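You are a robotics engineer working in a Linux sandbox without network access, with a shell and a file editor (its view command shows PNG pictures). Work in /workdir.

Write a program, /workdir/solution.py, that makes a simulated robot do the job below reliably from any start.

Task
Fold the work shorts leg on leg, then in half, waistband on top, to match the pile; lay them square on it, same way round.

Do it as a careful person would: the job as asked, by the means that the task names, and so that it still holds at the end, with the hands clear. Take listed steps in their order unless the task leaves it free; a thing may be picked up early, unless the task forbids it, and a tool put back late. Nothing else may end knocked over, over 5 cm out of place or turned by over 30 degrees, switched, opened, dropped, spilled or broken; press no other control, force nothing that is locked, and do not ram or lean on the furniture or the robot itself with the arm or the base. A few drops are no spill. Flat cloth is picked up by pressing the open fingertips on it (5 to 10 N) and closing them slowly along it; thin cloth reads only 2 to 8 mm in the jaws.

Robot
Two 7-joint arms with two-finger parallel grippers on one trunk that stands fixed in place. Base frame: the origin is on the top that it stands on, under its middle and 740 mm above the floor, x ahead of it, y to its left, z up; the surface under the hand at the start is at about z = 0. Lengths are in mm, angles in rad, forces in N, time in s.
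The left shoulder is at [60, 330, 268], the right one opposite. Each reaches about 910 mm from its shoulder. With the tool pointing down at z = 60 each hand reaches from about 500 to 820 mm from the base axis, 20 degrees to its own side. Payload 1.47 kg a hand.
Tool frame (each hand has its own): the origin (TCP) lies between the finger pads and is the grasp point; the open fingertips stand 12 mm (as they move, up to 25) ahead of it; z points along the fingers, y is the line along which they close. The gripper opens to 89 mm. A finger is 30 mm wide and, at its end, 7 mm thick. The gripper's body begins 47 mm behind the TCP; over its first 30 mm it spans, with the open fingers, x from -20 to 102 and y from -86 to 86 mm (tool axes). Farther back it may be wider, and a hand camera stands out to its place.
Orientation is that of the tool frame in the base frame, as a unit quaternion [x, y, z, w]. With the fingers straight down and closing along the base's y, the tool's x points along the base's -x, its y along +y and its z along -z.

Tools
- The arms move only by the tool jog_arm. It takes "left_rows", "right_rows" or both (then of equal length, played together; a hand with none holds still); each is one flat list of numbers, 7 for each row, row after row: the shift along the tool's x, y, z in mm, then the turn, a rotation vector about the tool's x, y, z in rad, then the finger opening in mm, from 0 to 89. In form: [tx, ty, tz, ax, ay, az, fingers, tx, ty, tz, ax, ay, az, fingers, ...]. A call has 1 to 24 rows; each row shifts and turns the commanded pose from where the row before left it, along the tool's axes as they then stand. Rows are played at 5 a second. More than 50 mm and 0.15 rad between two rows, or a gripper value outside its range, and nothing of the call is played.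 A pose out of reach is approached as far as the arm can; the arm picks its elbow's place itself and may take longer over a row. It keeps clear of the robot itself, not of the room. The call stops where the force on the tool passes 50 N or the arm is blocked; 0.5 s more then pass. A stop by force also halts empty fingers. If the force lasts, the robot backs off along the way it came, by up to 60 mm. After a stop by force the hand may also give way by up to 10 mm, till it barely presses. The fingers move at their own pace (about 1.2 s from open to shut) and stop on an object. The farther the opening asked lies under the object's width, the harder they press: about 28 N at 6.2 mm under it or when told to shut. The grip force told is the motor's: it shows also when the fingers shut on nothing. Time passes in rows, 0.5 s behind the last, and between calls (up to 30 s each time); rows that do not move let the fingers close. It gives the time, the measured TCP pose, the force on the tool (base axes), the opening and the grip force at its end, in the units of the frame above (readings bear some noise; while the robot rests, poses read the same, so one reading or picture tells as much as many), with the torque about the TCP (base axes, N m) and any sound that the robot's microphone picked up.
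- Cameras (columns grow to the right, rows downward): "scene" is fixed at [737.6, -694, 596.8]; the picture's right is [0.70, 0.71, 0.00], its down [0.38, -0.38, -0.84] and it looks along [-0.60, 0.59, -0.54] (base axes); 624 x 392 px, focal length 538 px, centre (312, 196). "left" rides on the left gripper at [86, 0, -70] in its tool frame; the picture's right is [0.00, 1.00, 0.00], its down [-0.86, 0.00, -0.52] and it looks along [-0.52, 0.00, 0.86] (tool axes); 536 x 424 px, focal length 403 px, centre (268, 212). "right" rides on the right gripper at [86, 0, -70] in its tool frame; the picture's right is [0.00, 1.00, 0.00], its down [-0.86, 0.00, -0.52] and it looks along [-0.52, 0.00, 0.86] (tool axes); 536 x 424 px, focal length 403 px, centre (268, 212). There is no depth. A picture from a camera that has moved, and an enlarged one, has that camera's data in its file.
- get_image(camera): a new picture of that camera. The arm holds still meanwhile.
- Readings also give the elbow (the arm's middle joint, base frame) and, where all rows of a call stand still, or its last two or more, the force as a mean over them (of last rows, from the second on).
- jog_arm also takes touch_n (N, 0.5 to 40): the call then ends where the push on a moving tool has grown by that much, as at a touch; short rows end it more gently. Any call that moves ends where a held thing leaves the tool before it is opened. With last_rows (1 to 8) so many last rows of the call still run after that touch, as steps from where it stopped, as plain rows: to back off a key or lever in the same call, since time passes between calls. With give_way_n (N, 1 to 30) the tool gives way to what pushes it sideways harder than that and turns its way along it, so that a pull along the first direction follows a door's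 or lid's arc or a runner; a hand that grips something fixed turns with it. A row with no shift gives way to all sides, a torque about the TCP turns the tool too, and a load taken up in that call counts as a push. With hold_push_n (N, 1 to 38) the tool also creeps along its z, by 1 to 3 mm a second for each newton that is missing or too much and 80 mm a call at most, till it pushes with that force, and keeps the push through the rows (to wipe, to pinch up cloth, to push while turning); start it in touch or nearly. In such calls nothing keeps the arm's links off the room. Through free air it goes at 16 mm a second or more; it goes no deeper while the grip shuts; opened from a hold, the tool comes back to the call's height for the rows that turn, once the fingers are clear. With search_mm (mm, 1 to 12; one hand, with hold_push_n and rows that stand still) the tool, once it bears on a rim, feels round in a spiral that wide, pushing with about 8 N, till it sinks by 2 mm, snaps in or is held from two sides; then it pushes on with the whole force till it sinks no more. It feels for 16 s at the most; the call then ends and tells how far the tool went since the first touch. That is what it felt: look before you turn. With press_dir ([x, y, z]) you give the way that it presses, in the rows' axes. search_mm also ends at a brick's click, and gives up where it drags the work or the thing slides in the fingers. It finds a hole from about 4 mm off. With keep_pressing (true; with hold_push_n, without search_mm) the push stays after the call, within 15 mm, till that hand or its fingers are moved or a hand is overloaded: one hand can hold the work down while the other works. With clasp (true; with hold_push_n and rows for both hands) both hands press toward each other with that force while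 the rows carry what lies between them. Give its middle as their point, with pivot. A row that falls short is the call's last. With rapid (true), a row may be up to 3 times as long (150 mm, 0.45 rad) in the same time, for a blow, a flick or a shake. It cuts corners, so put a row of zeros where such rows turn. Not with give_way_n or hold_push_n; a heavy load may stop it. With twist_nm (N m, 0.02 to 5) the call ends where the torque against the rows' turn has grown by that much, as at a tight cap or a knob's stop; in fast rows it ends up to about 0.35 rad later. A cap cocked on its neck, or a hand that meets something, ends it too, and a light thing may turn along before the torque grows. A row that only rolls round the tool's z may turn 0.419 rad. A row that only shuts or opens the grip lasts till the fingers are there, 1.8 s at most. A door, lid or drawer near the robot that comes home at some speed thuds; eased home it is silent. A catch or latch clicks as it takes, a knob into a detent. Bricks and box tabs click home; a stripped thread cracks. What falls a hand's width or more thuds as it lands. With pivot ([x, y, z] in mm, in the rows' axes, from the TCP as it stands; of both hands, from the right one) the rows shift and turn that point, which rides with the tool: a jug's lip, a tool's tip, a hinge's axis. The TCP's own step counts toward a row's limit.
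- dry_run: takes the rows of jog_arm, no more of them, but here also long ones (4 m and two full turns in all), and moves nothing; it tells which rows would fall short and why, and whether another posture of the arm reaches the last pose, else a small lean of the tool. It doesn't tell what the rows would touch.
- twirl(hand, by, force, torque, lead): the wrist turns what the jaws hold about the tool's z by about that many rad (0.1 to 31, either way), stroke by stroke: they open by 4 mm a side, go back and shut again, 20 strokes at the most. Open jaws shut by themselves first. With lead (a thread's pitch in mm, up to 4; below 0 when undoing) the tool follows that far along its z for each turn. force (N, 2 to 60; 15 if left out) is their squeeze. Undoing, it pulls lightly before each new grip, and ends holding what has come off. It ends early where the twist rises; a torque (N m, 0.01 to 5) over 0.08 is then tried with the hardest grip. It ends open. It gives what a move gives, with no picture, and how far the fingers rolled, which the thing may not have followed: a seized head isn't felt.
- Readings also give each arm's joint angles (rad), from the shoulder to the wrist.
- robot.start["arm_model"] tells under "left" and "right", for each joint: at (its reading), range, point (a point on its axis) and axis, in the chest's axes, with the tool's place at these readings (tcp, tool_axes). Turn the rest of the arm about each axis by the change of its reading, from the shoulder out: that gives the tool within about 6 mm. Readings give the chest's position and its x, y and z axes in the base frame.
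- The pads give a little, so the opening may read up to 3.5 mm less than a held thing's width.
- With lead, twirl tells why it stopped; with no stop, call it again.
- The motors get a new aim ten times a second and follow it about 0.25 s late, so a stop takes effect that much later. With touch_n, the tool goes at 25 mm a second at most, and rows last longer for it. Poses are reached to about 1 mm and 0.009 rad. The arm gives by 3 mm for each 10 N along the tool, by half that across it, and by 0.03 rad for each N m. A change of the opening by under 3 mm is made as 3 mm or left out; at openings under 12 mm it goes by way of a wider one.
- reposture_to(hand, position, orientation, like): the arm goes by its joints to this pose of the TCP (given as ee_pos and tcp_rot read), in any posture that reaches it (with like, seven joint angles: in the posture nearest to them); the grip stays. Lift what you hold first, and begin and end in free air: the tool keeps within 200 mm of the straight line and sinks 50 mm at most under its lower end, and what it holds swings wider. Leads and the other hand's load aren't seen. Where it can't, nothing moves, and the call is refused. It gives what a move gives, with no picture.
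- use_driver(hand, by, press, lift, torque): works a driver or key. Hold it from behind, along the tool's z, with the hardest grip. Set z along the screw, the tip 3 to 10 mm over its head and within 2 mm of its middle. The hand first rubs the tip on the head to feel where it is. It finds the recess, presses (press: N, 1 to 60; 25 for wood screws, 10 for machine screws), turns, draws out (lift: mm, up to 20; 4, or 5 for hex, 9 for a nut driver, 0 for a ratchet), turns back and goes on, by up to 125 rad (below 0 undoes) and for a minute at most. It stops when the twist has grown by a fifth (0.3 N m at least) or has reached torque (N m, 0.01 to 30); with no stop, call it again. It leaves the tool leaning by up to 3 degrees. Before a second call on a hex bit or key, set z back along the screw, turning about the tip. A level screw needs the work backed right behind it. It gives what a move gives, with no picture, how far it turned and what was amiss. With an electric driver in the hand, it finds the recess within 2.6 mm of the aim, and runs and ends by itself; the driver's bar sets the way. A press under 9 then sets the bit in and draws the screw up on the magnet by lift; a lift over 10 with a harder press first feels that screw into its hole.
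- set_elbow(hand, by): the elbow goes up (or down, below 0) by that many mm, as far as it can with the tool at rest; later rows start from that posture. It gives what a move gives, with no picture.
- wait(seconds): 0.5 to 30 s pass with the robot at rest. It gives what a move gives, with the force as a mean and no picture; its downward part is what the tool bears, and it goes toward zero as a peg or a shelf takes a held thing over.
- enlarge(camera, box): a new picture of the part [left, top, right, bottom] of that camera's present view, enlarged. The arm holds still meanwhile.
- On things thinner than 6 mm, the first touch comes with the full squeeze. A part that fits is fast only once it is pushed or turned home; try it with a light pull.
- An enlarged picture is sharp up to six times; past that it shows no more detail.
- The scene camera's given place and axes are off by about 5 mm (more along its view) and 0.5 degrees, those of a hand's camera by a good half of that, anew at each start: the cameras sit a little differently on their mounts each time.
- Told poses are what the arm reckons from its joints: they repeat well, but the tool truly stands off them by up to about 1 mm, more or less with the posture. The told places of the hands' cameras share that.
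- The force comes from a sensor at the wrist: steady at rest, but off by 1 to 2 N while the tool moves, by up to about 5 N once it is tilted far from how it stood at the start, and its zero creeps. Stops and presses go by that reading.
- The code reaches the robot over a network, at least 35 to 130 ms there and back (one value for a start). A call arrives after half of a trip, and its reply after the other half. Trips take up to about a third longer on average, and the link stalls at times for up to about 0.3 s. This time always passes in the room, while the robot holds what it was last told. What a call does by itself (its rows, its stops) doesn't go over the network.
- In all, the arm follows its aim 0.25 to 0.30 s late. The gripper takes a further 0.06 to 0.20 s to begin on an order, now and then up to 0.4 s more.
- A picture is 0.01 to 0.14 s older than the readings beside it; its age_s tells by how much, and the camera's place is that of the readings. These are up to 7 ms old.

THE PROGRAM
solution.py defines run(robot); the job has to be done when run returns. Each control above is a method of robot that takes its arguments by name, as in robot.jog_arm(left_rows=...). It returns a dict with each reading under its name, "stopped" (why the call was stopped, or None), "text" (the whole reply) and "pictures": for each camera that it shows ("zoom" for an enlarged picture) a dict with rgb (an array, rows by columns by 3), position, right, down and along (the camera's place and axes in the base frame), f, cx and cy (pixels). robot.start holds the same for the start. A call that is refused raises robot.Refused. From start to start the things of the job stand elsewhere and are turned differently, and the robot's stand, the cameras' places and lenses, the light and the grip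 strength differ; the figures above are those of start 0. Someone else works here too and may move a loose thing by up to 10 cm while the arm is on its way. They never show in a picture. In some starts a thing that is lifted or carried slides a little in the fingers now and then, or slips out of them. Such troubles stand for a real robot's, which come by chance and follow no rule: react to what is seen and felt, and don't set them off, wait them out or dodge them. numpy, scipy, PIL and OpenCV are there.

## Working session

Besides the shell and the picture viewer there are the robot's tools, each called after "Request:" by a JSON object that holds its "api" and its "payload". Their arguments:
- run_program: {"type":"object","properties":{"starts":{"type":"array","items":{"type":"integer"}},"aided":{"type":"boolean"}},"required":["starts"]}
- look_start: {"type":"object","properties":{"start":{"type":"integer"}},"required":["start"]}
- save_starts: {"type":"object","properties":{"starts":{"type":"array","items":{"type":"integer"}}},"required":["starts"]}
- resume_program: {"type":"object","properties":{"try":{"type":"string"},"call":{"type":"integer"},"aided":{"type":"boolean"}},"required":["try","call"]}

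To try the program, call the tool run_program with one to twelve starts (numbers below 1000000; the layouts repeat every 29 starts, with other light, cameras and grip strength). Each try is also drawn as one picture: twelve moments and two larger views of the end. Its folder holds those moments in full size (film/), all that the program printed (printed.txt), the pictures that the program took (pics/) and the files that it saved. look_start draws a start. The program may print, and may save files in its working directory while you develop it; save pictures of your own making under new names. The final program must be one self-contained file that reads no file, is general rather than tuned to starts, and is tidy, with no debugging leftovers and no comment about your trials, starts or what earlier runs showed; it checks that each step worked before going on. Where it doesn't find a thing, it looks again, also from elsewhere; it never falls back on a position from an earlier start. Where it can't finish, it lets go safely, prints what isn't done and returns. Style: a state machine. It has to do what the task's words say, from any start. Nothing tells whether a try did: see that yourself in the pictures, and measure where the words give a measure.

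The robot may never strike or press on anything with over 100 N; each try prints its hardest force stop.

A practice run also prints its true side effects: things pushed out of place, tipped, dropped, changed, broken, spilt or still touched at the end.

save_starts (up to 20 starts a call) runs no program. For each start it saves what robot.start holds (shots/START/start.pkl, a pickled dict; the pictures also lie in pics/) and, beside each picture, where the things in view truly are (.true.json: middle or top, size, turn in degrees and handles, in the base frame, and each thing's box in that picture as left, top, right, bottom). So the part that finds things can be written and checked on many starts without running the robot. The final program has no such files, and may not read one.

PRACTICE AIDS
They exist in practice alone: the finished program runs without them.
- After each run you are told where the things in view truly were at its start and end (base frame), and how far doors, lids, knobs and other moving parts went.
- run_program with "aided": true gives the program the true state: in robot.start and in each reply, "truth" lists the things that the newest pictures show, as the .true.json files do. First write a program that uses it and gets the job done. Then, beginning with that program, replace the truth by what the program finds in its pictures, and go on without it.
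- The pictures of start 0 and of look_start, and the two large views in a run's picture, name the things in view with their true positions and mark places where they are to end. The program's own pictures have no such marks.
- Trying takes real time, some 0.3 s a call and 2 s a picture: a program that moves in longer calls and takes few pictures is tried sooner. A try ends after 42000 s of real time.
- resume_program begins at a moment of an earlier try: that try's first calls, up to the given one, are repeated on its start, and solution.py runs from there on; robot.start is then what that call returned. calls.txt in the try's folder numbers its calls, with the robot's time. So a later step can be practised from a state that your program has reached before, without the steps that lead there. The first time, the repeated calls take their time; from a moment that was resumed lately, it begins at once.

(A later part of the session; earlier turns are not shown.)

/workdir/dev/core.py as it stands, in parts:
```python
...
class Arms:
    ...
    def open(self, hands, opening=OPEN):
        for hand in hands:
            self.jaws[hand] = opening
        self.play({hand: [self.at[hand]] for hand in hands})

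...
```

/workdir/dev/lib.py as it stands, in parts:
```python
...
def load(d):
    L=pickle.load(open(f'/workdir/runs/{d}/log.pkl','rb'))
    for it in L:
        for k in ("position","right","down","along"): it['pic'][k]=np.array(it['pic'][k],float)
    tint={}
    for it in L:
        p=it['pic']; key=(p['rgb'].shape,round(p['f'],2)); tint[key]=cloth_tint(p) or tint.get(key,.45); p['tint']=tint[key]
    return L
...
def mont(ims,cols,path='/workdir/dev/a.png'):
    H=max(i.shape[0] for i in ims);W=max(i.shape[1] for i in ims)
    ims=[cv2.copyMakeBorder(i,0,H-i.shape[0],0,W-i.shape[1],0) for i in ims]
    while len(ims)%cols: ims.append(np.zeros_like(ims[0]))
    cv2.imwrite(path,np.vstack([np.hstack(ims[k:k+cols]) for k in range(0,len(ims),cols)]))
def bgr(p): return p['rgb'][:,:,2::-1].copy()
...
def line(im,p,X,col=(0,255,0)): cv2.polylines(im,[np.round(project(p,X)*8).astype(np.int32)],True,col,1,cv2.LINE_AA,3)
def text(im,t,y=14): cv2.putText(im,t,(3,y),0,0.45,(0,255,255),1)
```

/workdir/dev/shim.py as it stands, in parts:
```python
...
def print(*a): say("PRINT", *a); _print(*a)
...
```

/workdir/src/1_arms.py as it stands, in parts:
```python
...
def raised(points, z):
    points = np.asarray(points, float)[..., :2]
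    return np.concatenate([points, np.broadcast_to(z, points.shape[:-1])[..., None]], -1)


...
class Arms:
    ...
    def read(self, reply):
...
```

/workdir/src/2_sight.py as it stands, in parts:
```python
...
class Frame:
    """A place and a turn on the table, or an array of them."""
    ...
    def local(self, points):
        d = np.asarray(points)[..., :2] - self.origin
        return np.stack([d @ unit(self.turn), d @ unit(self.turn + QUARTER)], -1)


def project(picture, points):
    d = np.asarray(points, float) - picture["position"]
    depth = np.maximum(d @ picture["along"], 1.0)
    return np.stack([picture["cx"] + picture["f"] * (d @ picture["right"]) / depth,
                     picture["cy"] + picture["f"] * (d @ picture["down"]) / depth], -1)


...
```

View /workdir/dev/a.png

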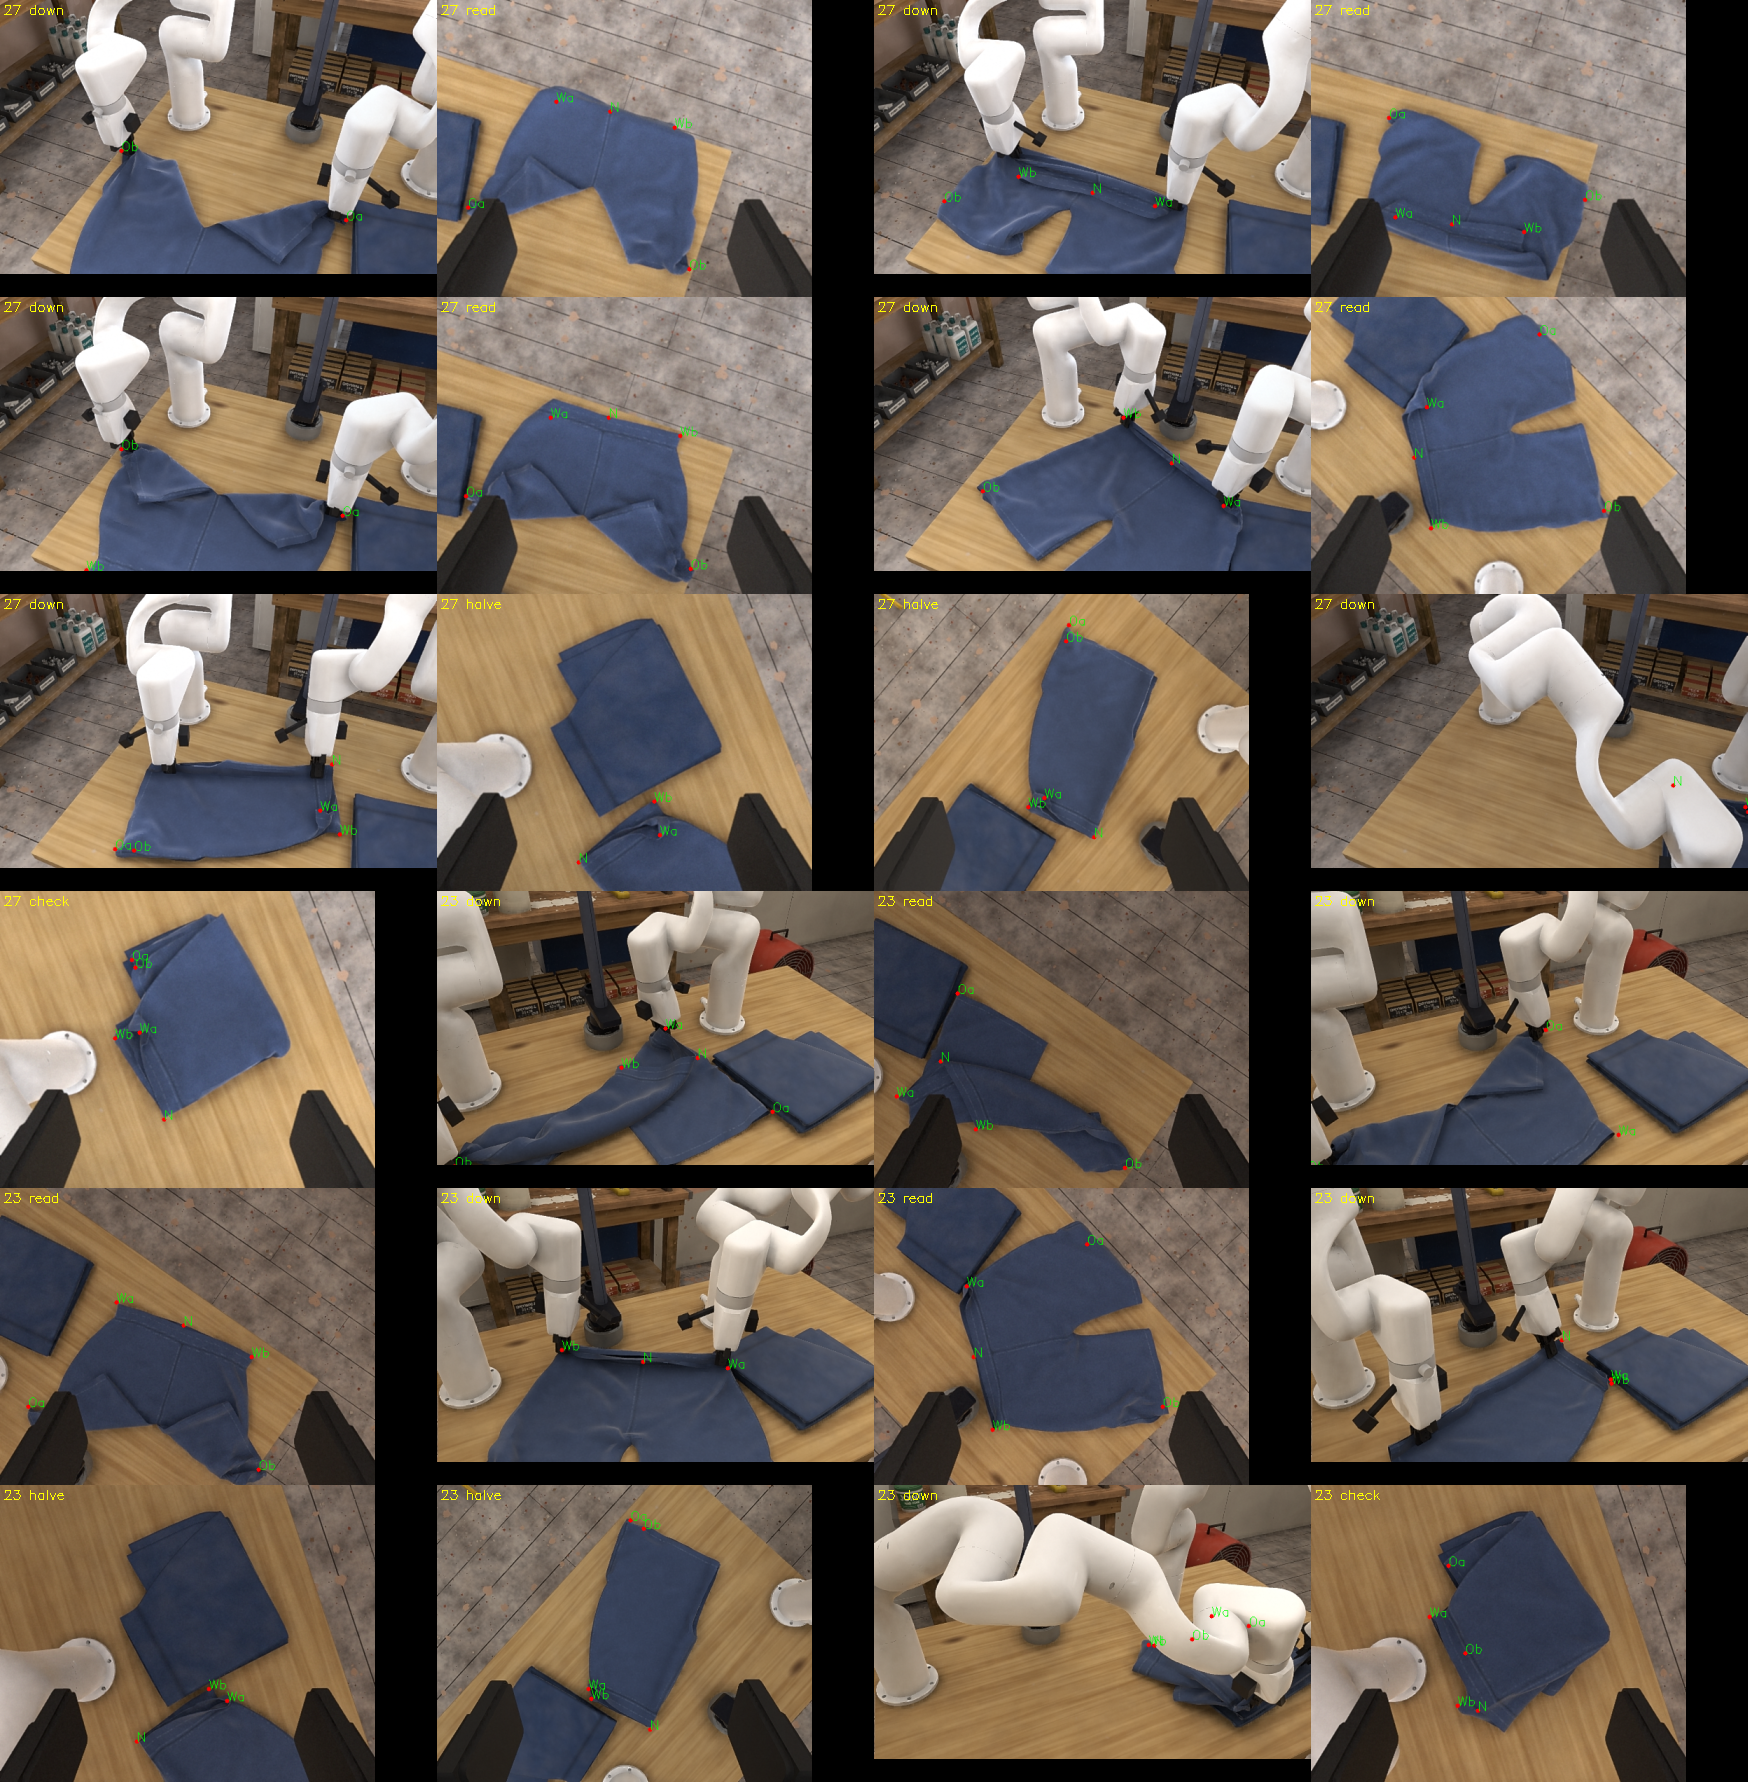

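View /workdir/runs/019_start27/film.png

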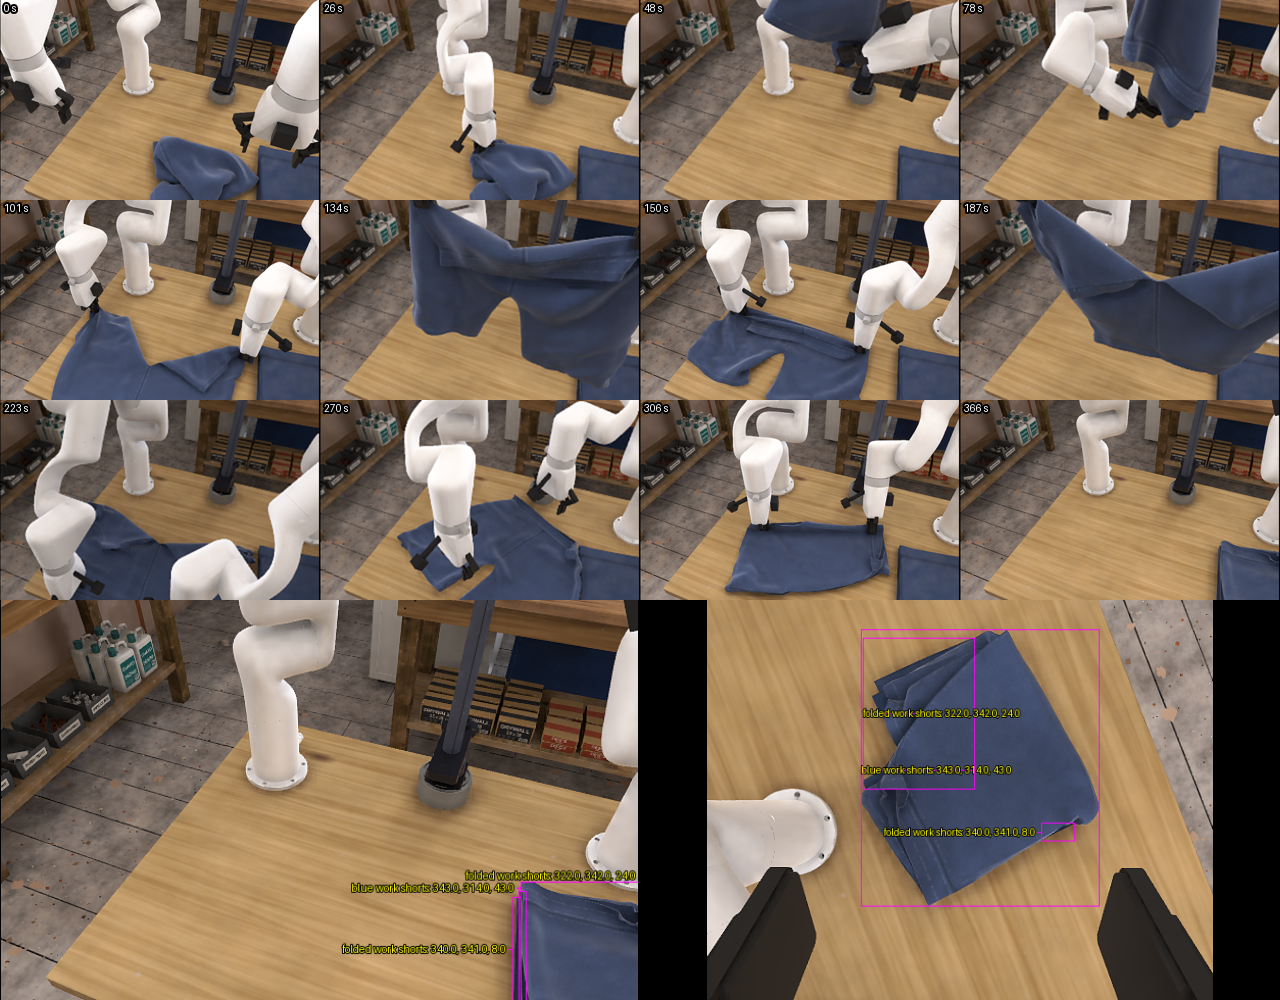

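```bash
cd /workdir && python3 dev/show.py 6 0.55 read,down runs/019_start11 runs/019_start8 runs/019_start2 runs/019_start17; grep -A30 FOLD_LEGS runs/019_start23/say.txt | cut -c1-150; nproc; python3 - <<'E'
exec(open('/workdir/dev/lib.py').read())
L=load('019_start27')
for t in L[-1]['all']: print(t)
E
```

```text
FOLD_LEGS #88 t193
  pinch l156,42 N:41 Wa:172 r457,-123 Oa:242 Ob:249
 ! stop fold_legs 93 stopped in row 1 (right hand): the held thing left the tool; the commanded pose is now the measured one
  shut #97 t222 l157,41,28 w10.1 F7 r459,-122,27 w4.9 F8
  taut 355 T2.5
  lay 220,-60 200
   ~l #101 w9.1>5.2 z353
  laid #105 t237 l152,129,34 w5.2 F3 r273,-204,35 w5.2 F3
HALVE #108 t241
 ! wound left 109 250,609,331 [0.6, -1.1, -0.8, 2.1, -0.8, 1.9, 0.6]
 ! reposture left 111 [-0.9, -0.5, -0.0, 2.2, -0.0, 1.4, -0.3]
  seen 0.49 Oa527,-200,11 Ob487,-206,11 Wb288,213,2 Wa312,190,42 N125,164,21
  pinch l432,-22 Ob:191 Oa:201 r231,-89 N:274 Ob:281
 ! wound left 115 432,-23,150 [-1.2, -0.7, 1.8, 1.9, 0.8, 1.2, 0.5]
  shut #119 t272 l432,-23,30 w10.1 F7 r231,-88,31 w12.2 F8
  taut 213 T2.1
  lay 447,262 12
  laid #127 t288 l397,498,67 w10.1 F3 r440,290,70 w10.8 F6
CHECK #130 t294
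END #132 t296
real 2594
2
{'name': 'blue work shorts', 'centre': [343.0, 314.0, 43.0], 'corners': [[419.0, 487.0, 35.0], [262.0, 462.0, 51.0], [214.0, 167.0, 45.0], [470.0, 208.0, 58.0]], 'top_z': 74.0, 'own_corners': [[265.0, 462.0, 39.0], [266.0, 442.0, 55.0], [178.0, 341.0, 24.0], [233.0, 329.0, 74.0]], 'lies_open': 0.3, 'neck': [214.0, 170.0, 56.0]}
{'name': 'folded work shorts', 'centre': [322.0, 342.0, 24.0], 'size': [317.0, 278.0, 16.0], 'yaw': 98.0, 'tilt': 0, 'foot_top_z': [16.0, 32.0]}
{'name': 'folded work shorts', 'centre': [340.0, 341.0, 8.0], 'size': [317.0, 278.0, 16.0], 'yaw': 95.0, 'tilt': 0, 'foot_top_z': [-3.0, 18.0]}
```

View /workdir/dev/a.png

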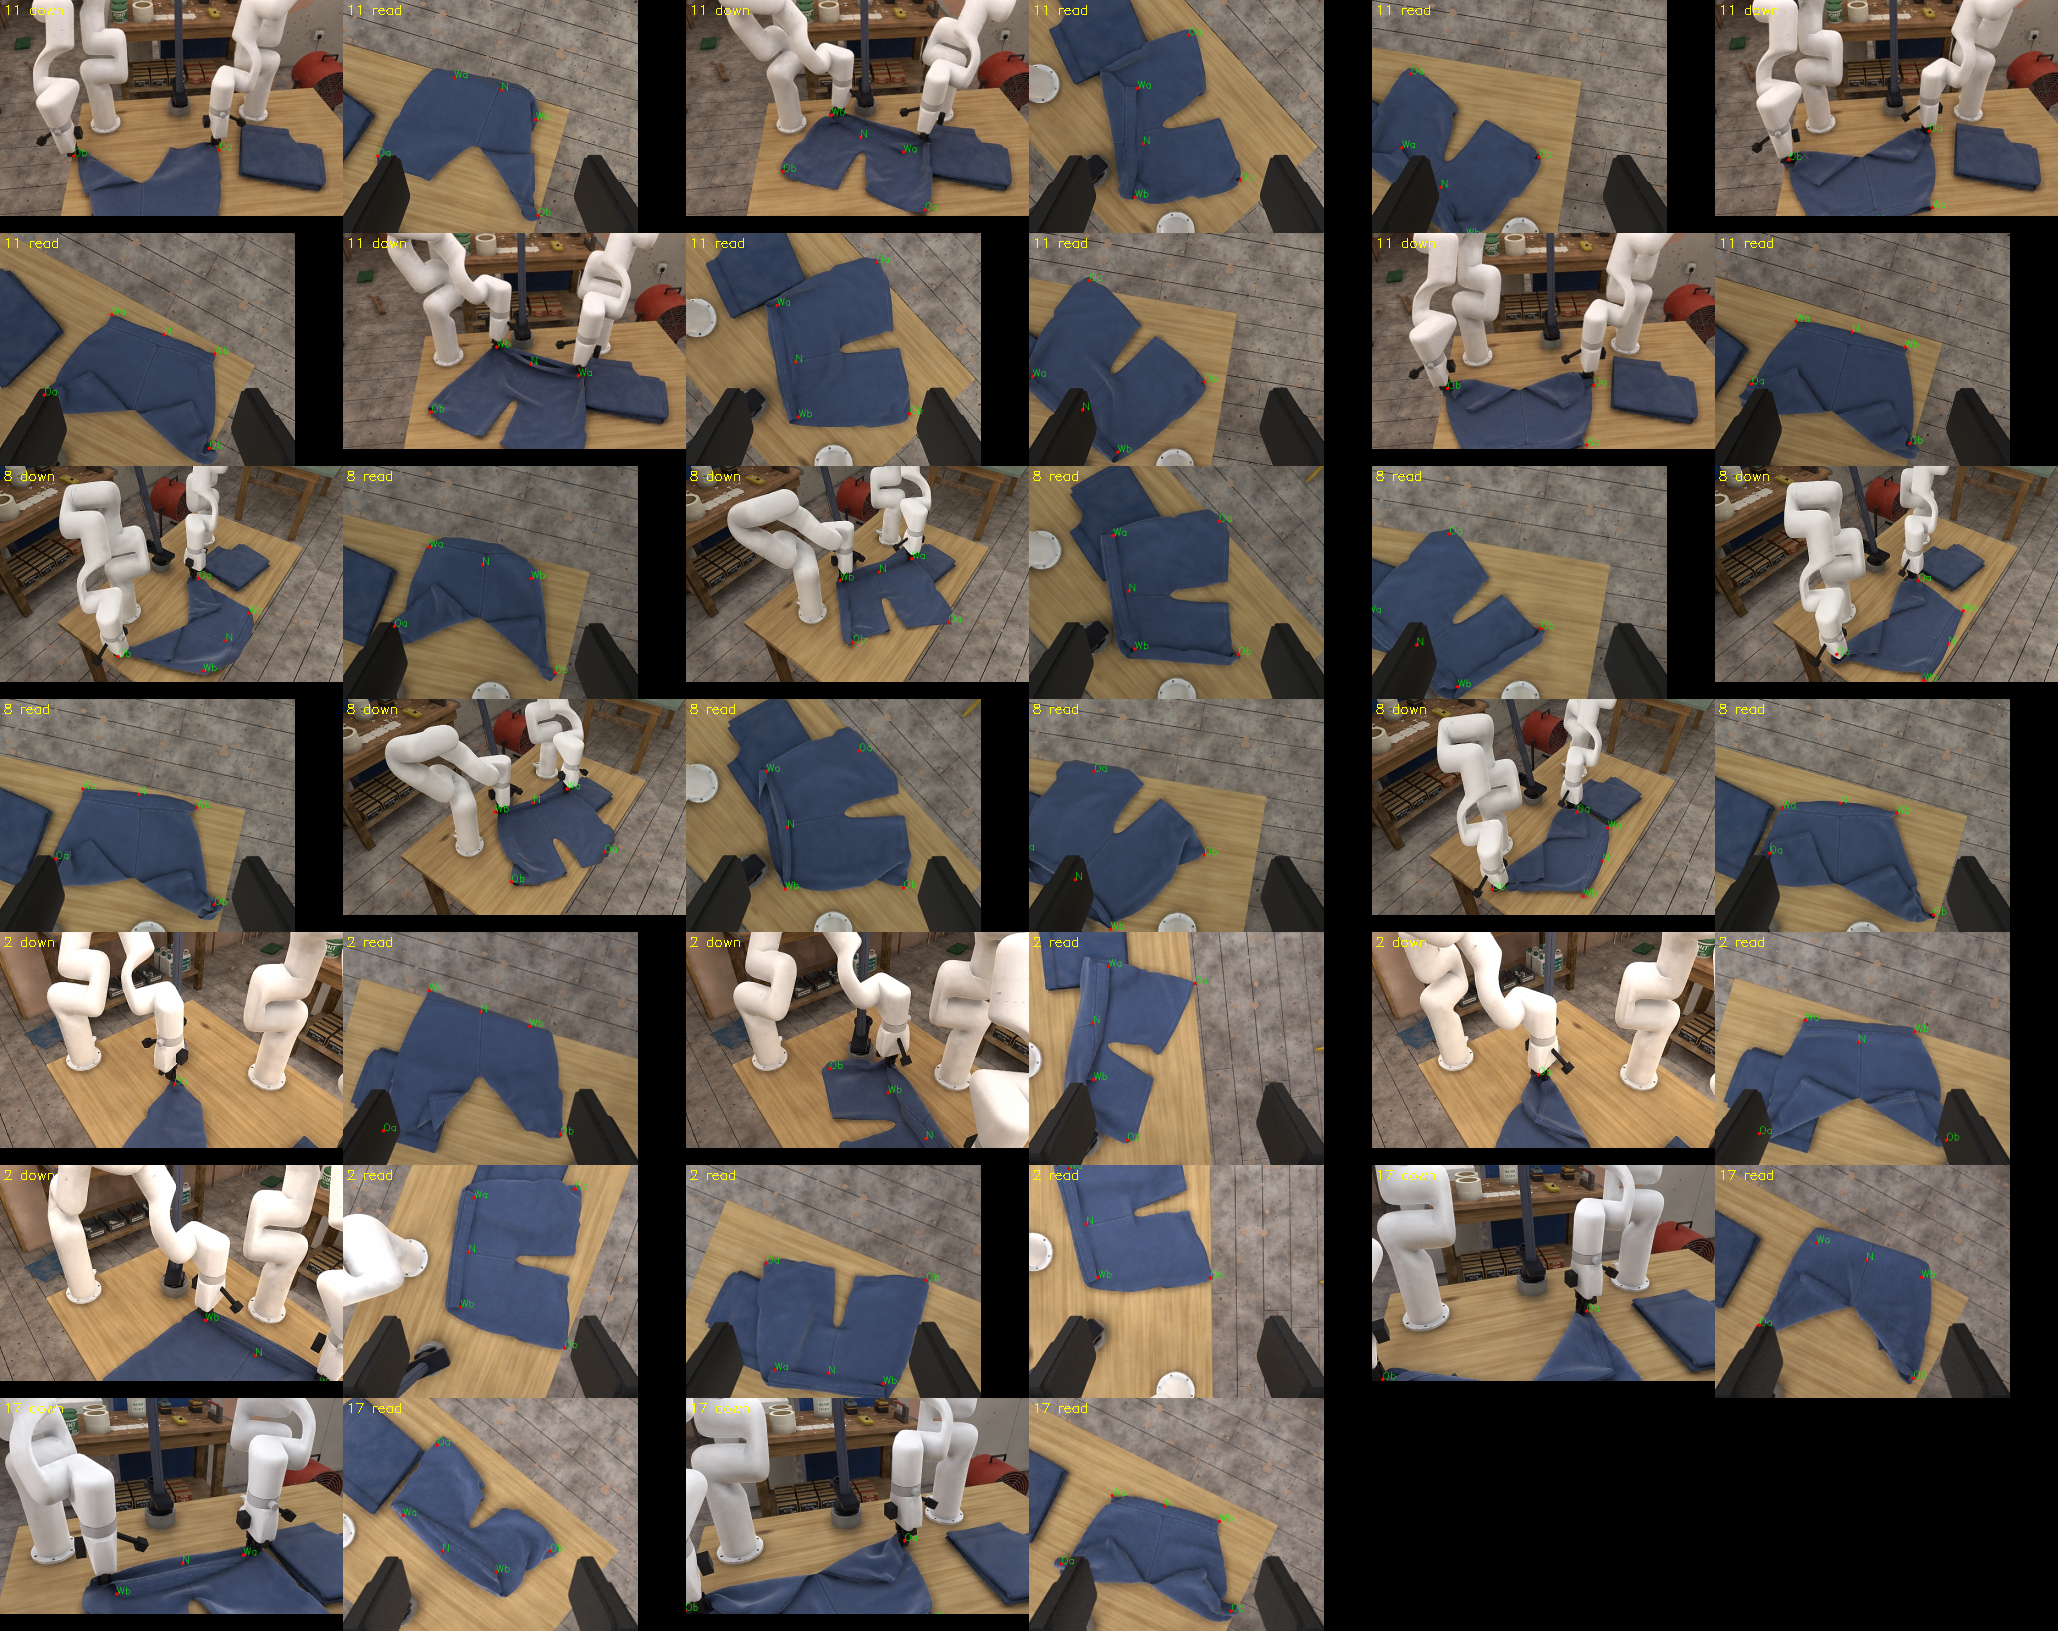

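```bash
cd /workdir
python3 - <<'E'
exec(open('/workdir/dev/lib.py').read())
ims=[]
for d in ('019_start27','019_start23'):
  L=load(d)
  for it in [x for x in L if x['tag']=='halve'][:1]+[L[-1]]:
    p=it['pic']; P=[t for t in it['all'] if t['name'].startswith('folded')]
    P=[t for t in L[0]['all']+L[1]['all']+L[2]['all']+it['all'] if t['name'].startswith('folded') and t['centre'][2]>20][-1]
    F=Frame(P['centre'][:2],np.radians(P['yaw']))
    g=np.stack(np.meshgrid(np.arange(-200,200,.5),np.arange(200,-200,-.5)),-1)
    X=raised(F(g[...,0],g[...,1]),30. if it is not L[-1] else 48.)
    px=project(p,X).astype(np.float32)
    im=cv2.remap(bgr(p),px[...,0],px[...,1],cv2.INTER_CUBIC); im=np.clip(im*1.8,0,255).astype(np.uint8)
    cv2.rectangle(im,(400-317,400-278),(400+317,400+278),(0,255,0),1)
    for k in range(0,800,40): cv2.line(im,(k,0),(k,8),(0,0,255)); cv2.line(im,(0,k),(8,k),(0,0,255))
    ims.append(im)
mont(ims,2)
E
```

```text
(no output)
```

View /workdir/dev/a.png

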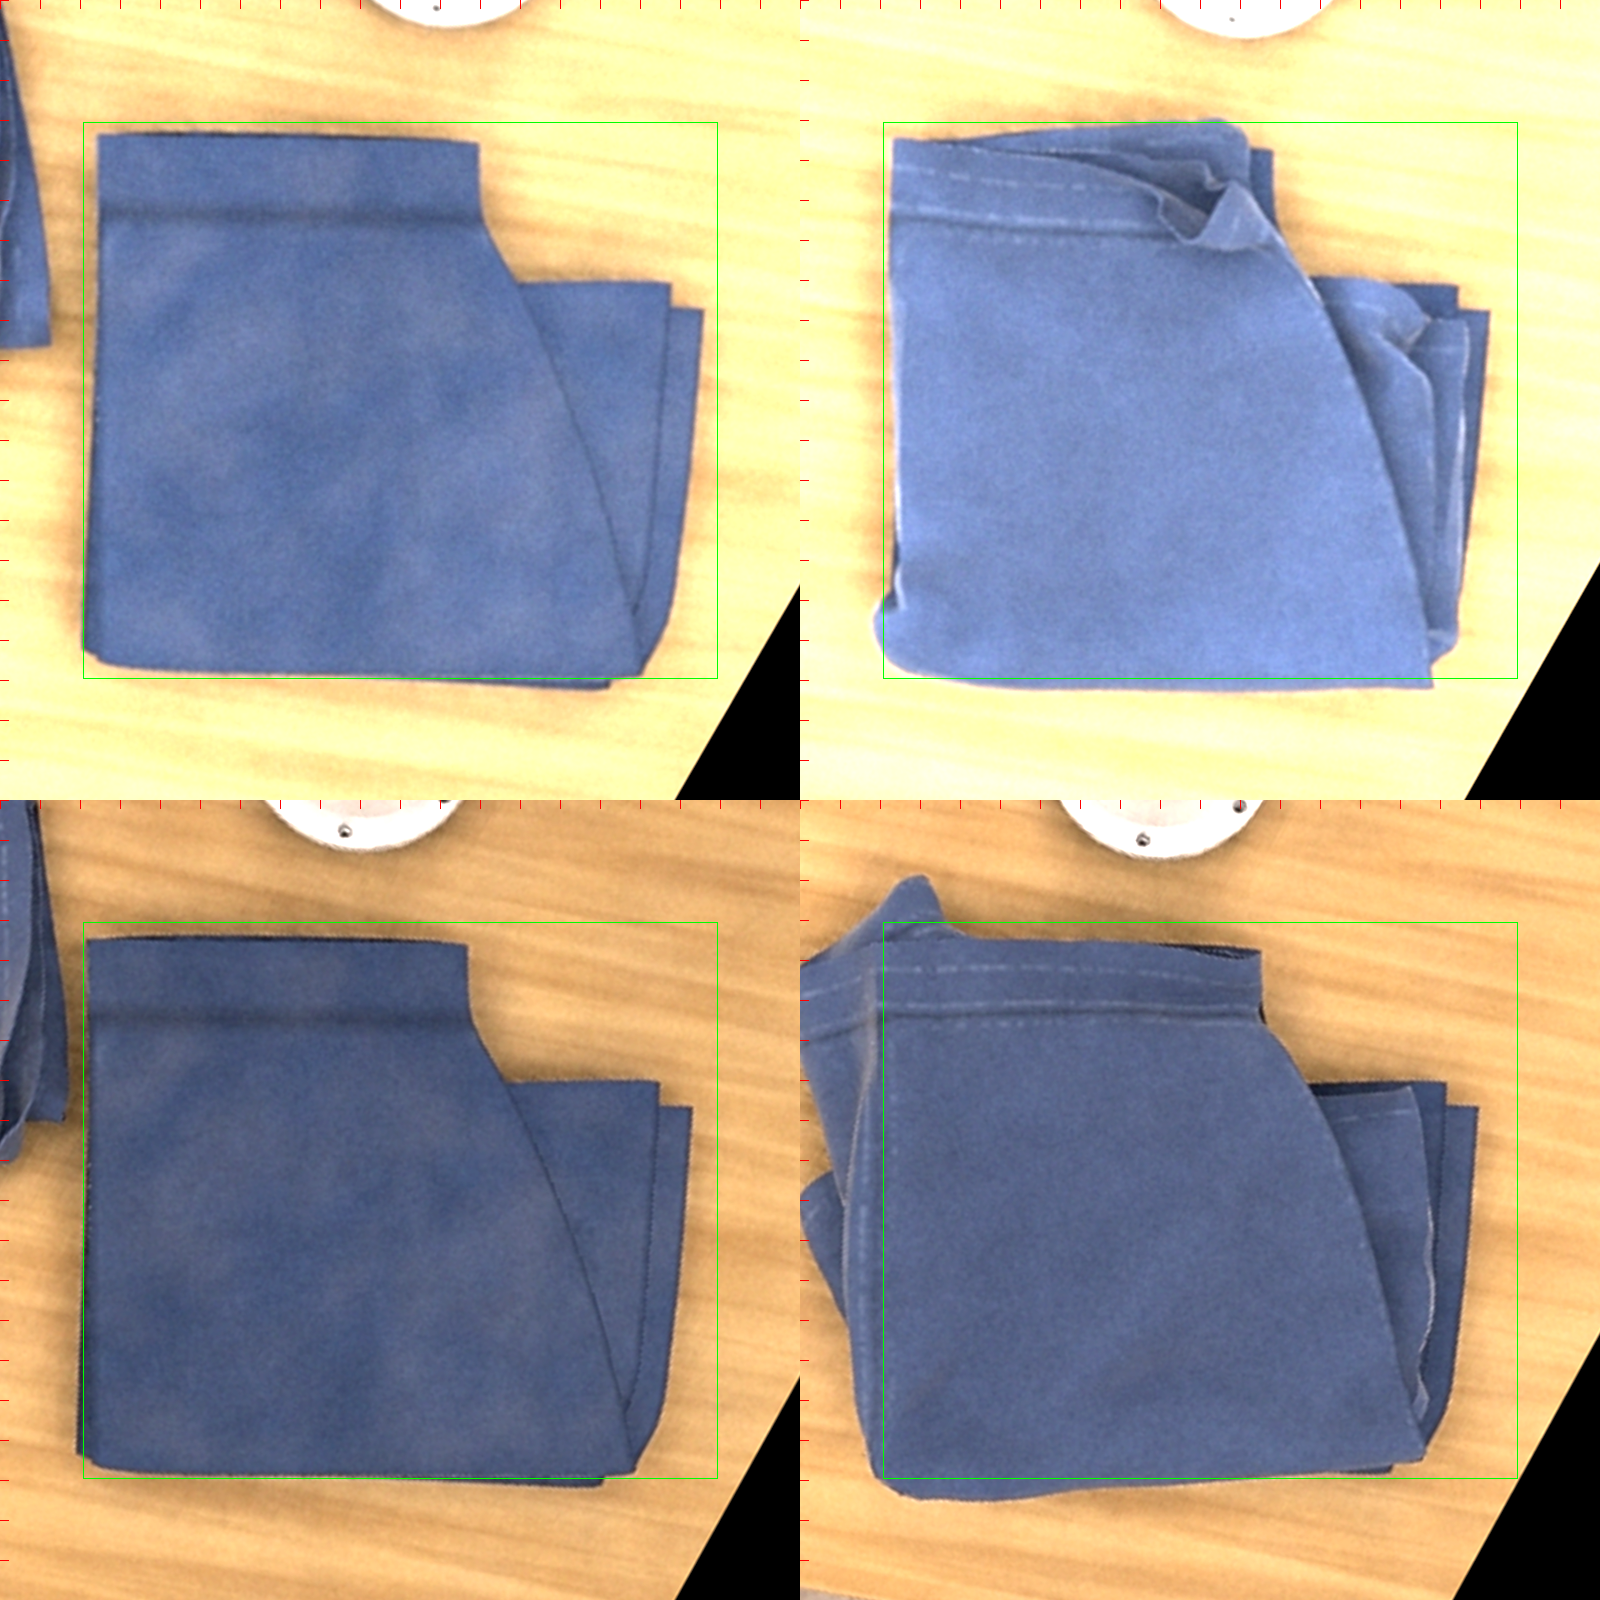

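```bash
cd /workdir && python3 - <<'E'
exec(open('/workdir/dev/lib.py').read())
for s in (27,23,11,8,2,17):
  L=load(f'019_start{s}')
  A={}
  for it in L[:4]:
    for t in it['all']:
      if t['name'].startswith('folded'): A[t['centre'][2]>20]=t
  F=Frame(A[True]['centre'][:2],np.radians(A[True]['yaw']))
  if False in A: print(s,F.local(A[False]['centre']).round(),A[False]['yaw']-A[True]['yaw'],A[True]['size'])
import os
print(os.listdir('shots')[:40])
ims=[]
for s in (27,23,11,8,2,17):
  L=load(f'019_start{s}')
  P=[t for it in L[:4] for t in it['all'] if t['name'].startswith('folded') and t['centre'][2]>20][-1]
  F=Frame(P['centre'][:2],np.radians(P['yaw']))
  c=raised(F(130,50),16.)
  for it in L:
    p=it['pic']; u=project(p,c); H,W=p['rgb'].shape[:2]
    if 50<u[0]<W-50 and 40<u[1]<H-40 and it['tag'] in('survey','down','halve') and len([1 for i in ims if i[0]==s])<3:
      im=bgr(p)
      im=cv2.resize(im[int(u[1])-40:int(u[1])+40,int(u[0])-50:int(u[0])+50],None,fx=3,fy=3,interpolation=cv2.INTER_CUBIC); im=np.clip(im*1.7,0,255).astype(np.uint8); text(im,f"{s} {it['tag']}")
      ims.append((s,im))
mont([i[1] for i in ims],6)
E
```

```text
27 [ -3. -18.] -3.0 [317.0, 278.0, 16.0]Traceback (most recent call last):
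  File "<stdin>", line 8, in <module>
KeyError: True
```

View /workdir/dev/a.png

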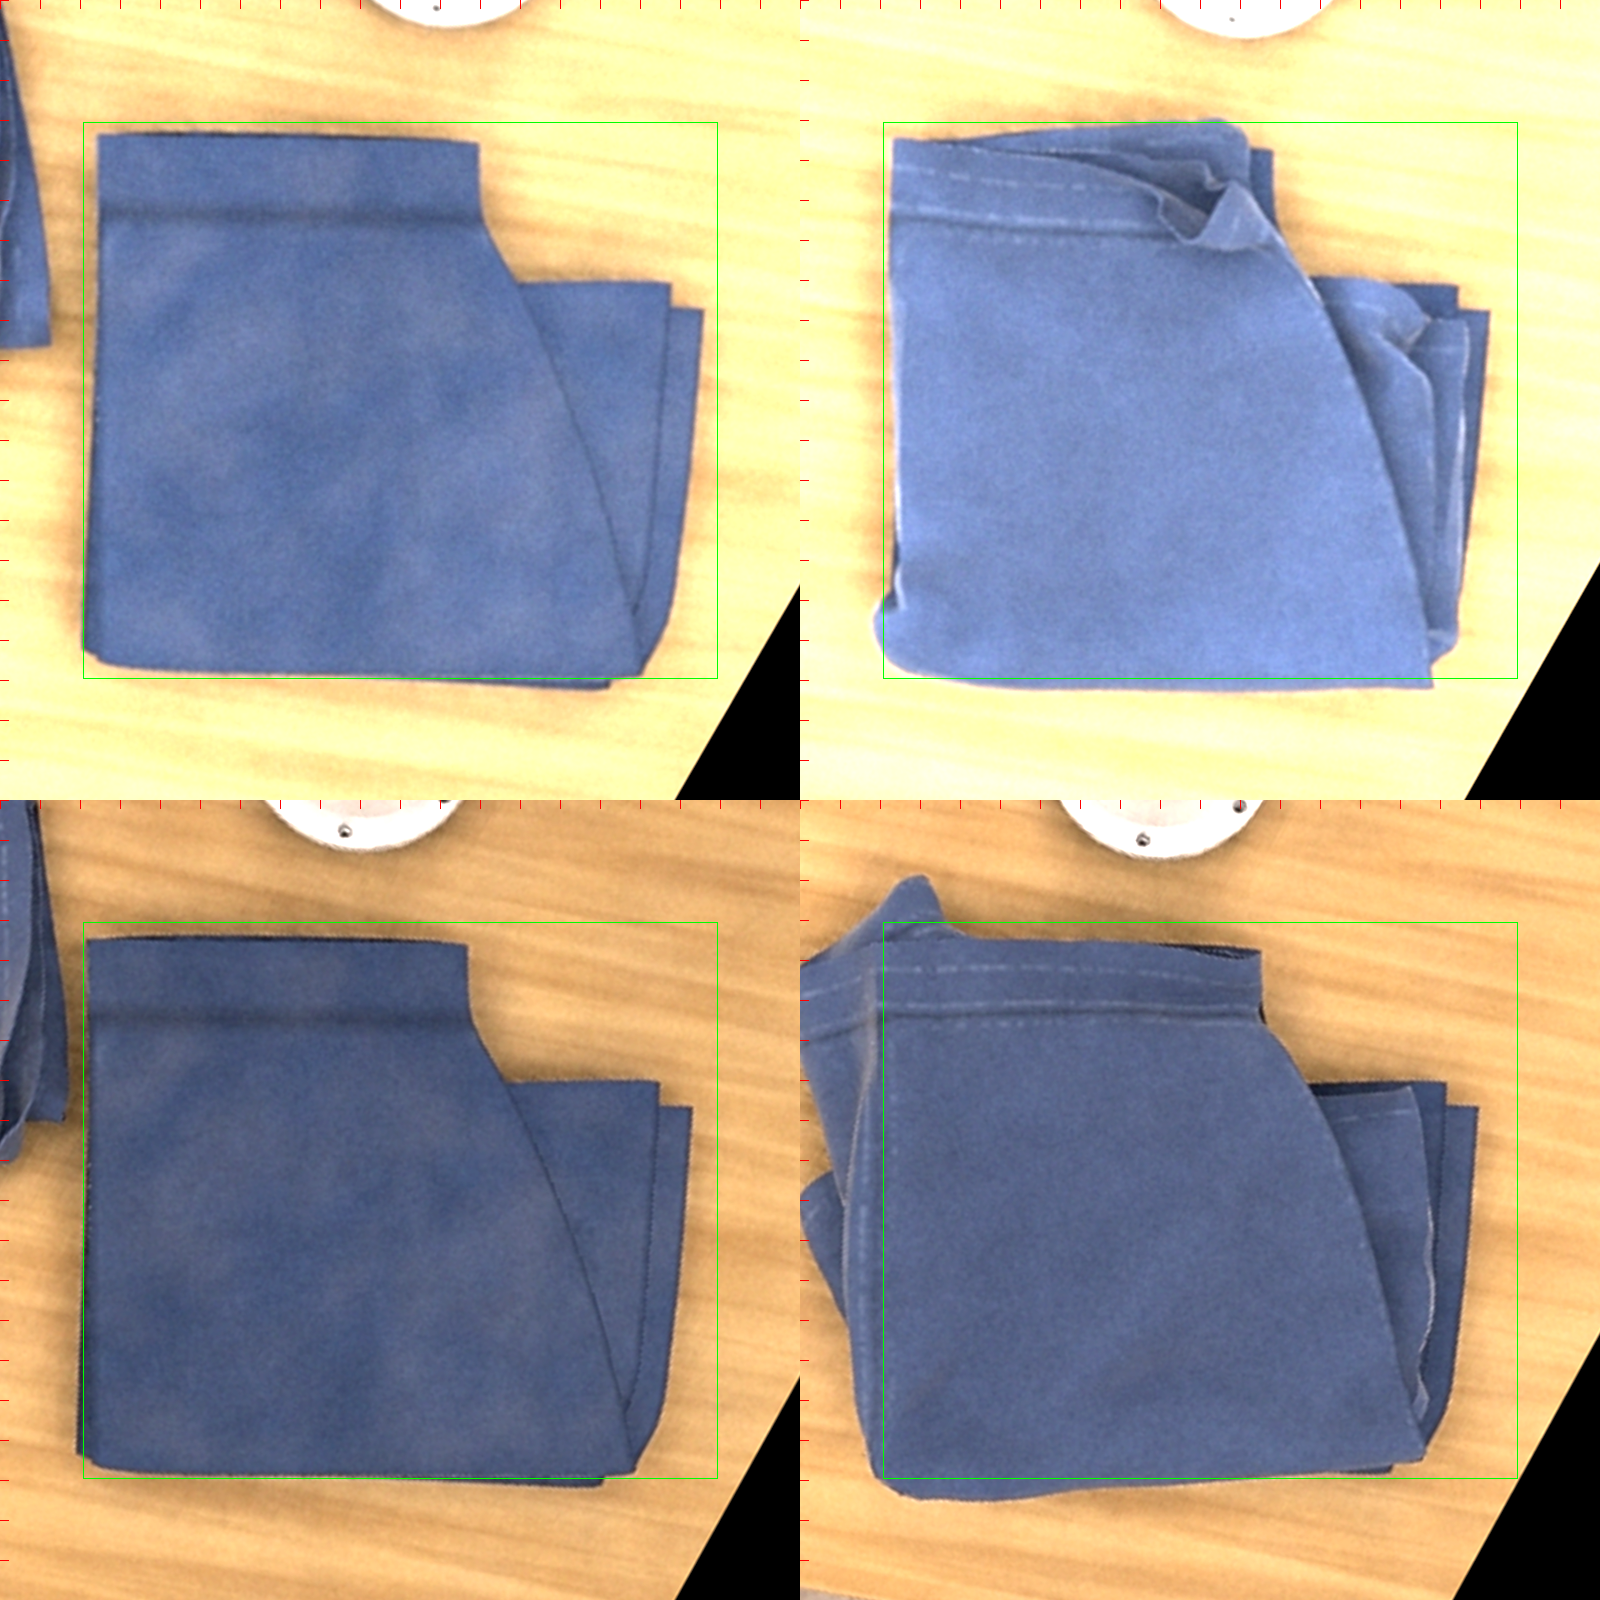

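```bash
cd /workdir && ls shots/5/pics; python3 - <<'E'
exec(open('/workdir/dev/lib.py').read())
for s in range(29):
  A={}
  for f in glob.glob(f'shots/{s}/pics/*.true.json'):
    J=json.load(open(f)); J=J if isinstance(J,list) else J.get('things') or list(J.values())[0]
    for t in J:
      if t['name'].startswith('folded'): A[t['centre'][2]]=t
  ks=sorted(A)
  if len(ks)>1:
    T=A[ks[-1]];F=Frame(T['centre'][:2],np.radians(T['yaw']))
    print(s,ks,[(F.local(A[k]['centre']).round().tolist(),A[k]['yaw']-T['yaw']) for k in ks[:-1]],T['size'],T['centre'],T['yaw'])
  else: print(s,ks,[(A[k]['centre'],A[k]['yaw']) for k in ks])
ims=[]
for s in (27,23,11,8,2,17):
  L=load(f'019_start{s}')
  F=Frame(*[it for it in L if 'notes' in it][0]['notes']['pile'])
  c=raised(F(250,190),16.)
  for it in L:
    p=it['pic']; u=project(p,c); H,W=p['rgb'].shape[:2]
    if 50<u[0]<W-50 and 40<u[1]<H-40 and it['tag'] in('survey','down') and len([1 for i in ims if i[0]==s and i[2]==it['tag']])<(1 if it['tag']=='survey' else 2):
      im=bgr(p)
      im=cv2.resize(im[int(u[1])-40:int(u[1])+40,int(u[0])-50:int(u[0])+50],None,fx=3,fy=3,interpolation=cv2.INTER_CUBIC); im=np.clip(im*1.7,0,255).astype(np.uint8); text(im,f"{s} {it['tag']}")
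      ims.append((s,im,it['tag']))
mont([i[1] for i in ims],5)
E
```

```text
000_left.json
000_left.png
000_left.true.json
000_right.json
000_right.png
000_right.true.json
000_scene.json
000_scene.png
000_scene.true.json
0 [8.0, 24.0] [([1.0, -20.0], -2.0)] [317.0, 278.0, 16.0] [227.0, 42.0, 24.0] 89.0
1 [8.0, 24.0] [([-1.0, -19.0], -3.0)] [317.0, 278.0, 16.0] [372.0, 300.0, 24.0] 95.0
2 [8.0, 24.0] [([3.0, -18.0], -2.0)] [317.0, 278.0, 16.0] [500.0, 425.0, 24.0] 46.0
3 [8.0, 24.0] [([-13.0, -20.0], -2.0)] [317.0, 278.0, 16.0] [257.0, 71.0, 24.0] 110.0
4 [8.0, 24.0] [([-8.0, -17.0], -3.0)] [317.0, 278.0, 16.0] [493.0, 469.0, 24.0] 35.0
5 [8.0, 24.0] [([-6.0, -16.0], -2.0)] [317.0, 278.0, 16.0] [299.0, 233.0, 24.0] 102.0
6 [8.0, 24.0] [([-10.0, -14.0], -3.0)] [317.0, 278.0, 16.0] [490.0, 383.0, 24.0] 30.0
7 [8.0, 24.0] [([-10.0, -15.0], -3.0)] [317.0, 278.0, 16.0] [504.0, 399.0, 24.0] 32.0
8 [8.0, 24.0] [([-7.0, -18.0], -2.0)] [317.0, 278.0, 16.0] [299.0, 250.0, 24.0] 82.0
9 [8.0, 24.0] [([-1.0, -20.0], -3.0)] [317.0, 278.0, 16.0] [284.0, 233.0, 24.0] 89.0
10 [24.0] [([503.0, 408.0, 24.0], 55.0)]
11 [8.0, 24.0] [([-11.0, -14.0], -3.0)] [317.0, 278.0, 16.0] [321.0, 357.0, 24.0] 73.0
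12 [] []
13 [] []
14 [8.0, 24.0] [([2.0, -20.0], -3.0)] [317.0, 278.0, 16.0] [474.0, 448.0, 24.0] 46.0
15 [24.0] [([363.0, 314.0, 24.0], 100.0)]
16 [] []
17 [8.0, 24.0] [([2.0, -19.0], -3.0)] [317.0, 278.0, 16.0] [317.0, 421.0, 24.0] 91.0
18 [8.0, 24.0] [([-12.0, -19.0], -3.0)] [317.0, 278.0, 16.0] [307.0, 305.0, 24.0] 109.0
19 [] []
20 [8.0, 24.0] [([0.0, -20.0], -3.0)] [317.0, 278.0, 16.0] [286.0, 250.0, 24.0] 89.0
21 [] []
22 [] []
23 [8.0, 24.0] [([-5.0, -16.0], -3.0)] [317.0, 278.0, 16.0] [301.0, 391.0, 24.0] 101.0
24 [8.0, 24.0] [([-1.0, -20.0], -2.0)] [317.0, 278.0, 16.0] [519.0, 350.0, 24.0] 43.0
25 [8.0, 24.0] [([1.0, -19.0], -3.0)] [317.0, 278.0, 16.0] [244.0, 78.0, 24.0] 93.0
26 [8.0, 24.0] [([-9.0, -15.0], -3.0)] [317.0, 278.0, 16.0] [255.0, 54.0, 24.0] 78.0
27 [8.0, 24.0] [([-3.0, -18.0], -3.0)] [317.0, 278.0, 16.0] [322.0, 342.0, 24.0] 98.0
28 [8.0, 24.0] [([-8.0, -18.0], -3.0)] [317.0, 278.0, 16.0] [528.0, 390.0, 24.0] 60.0
```

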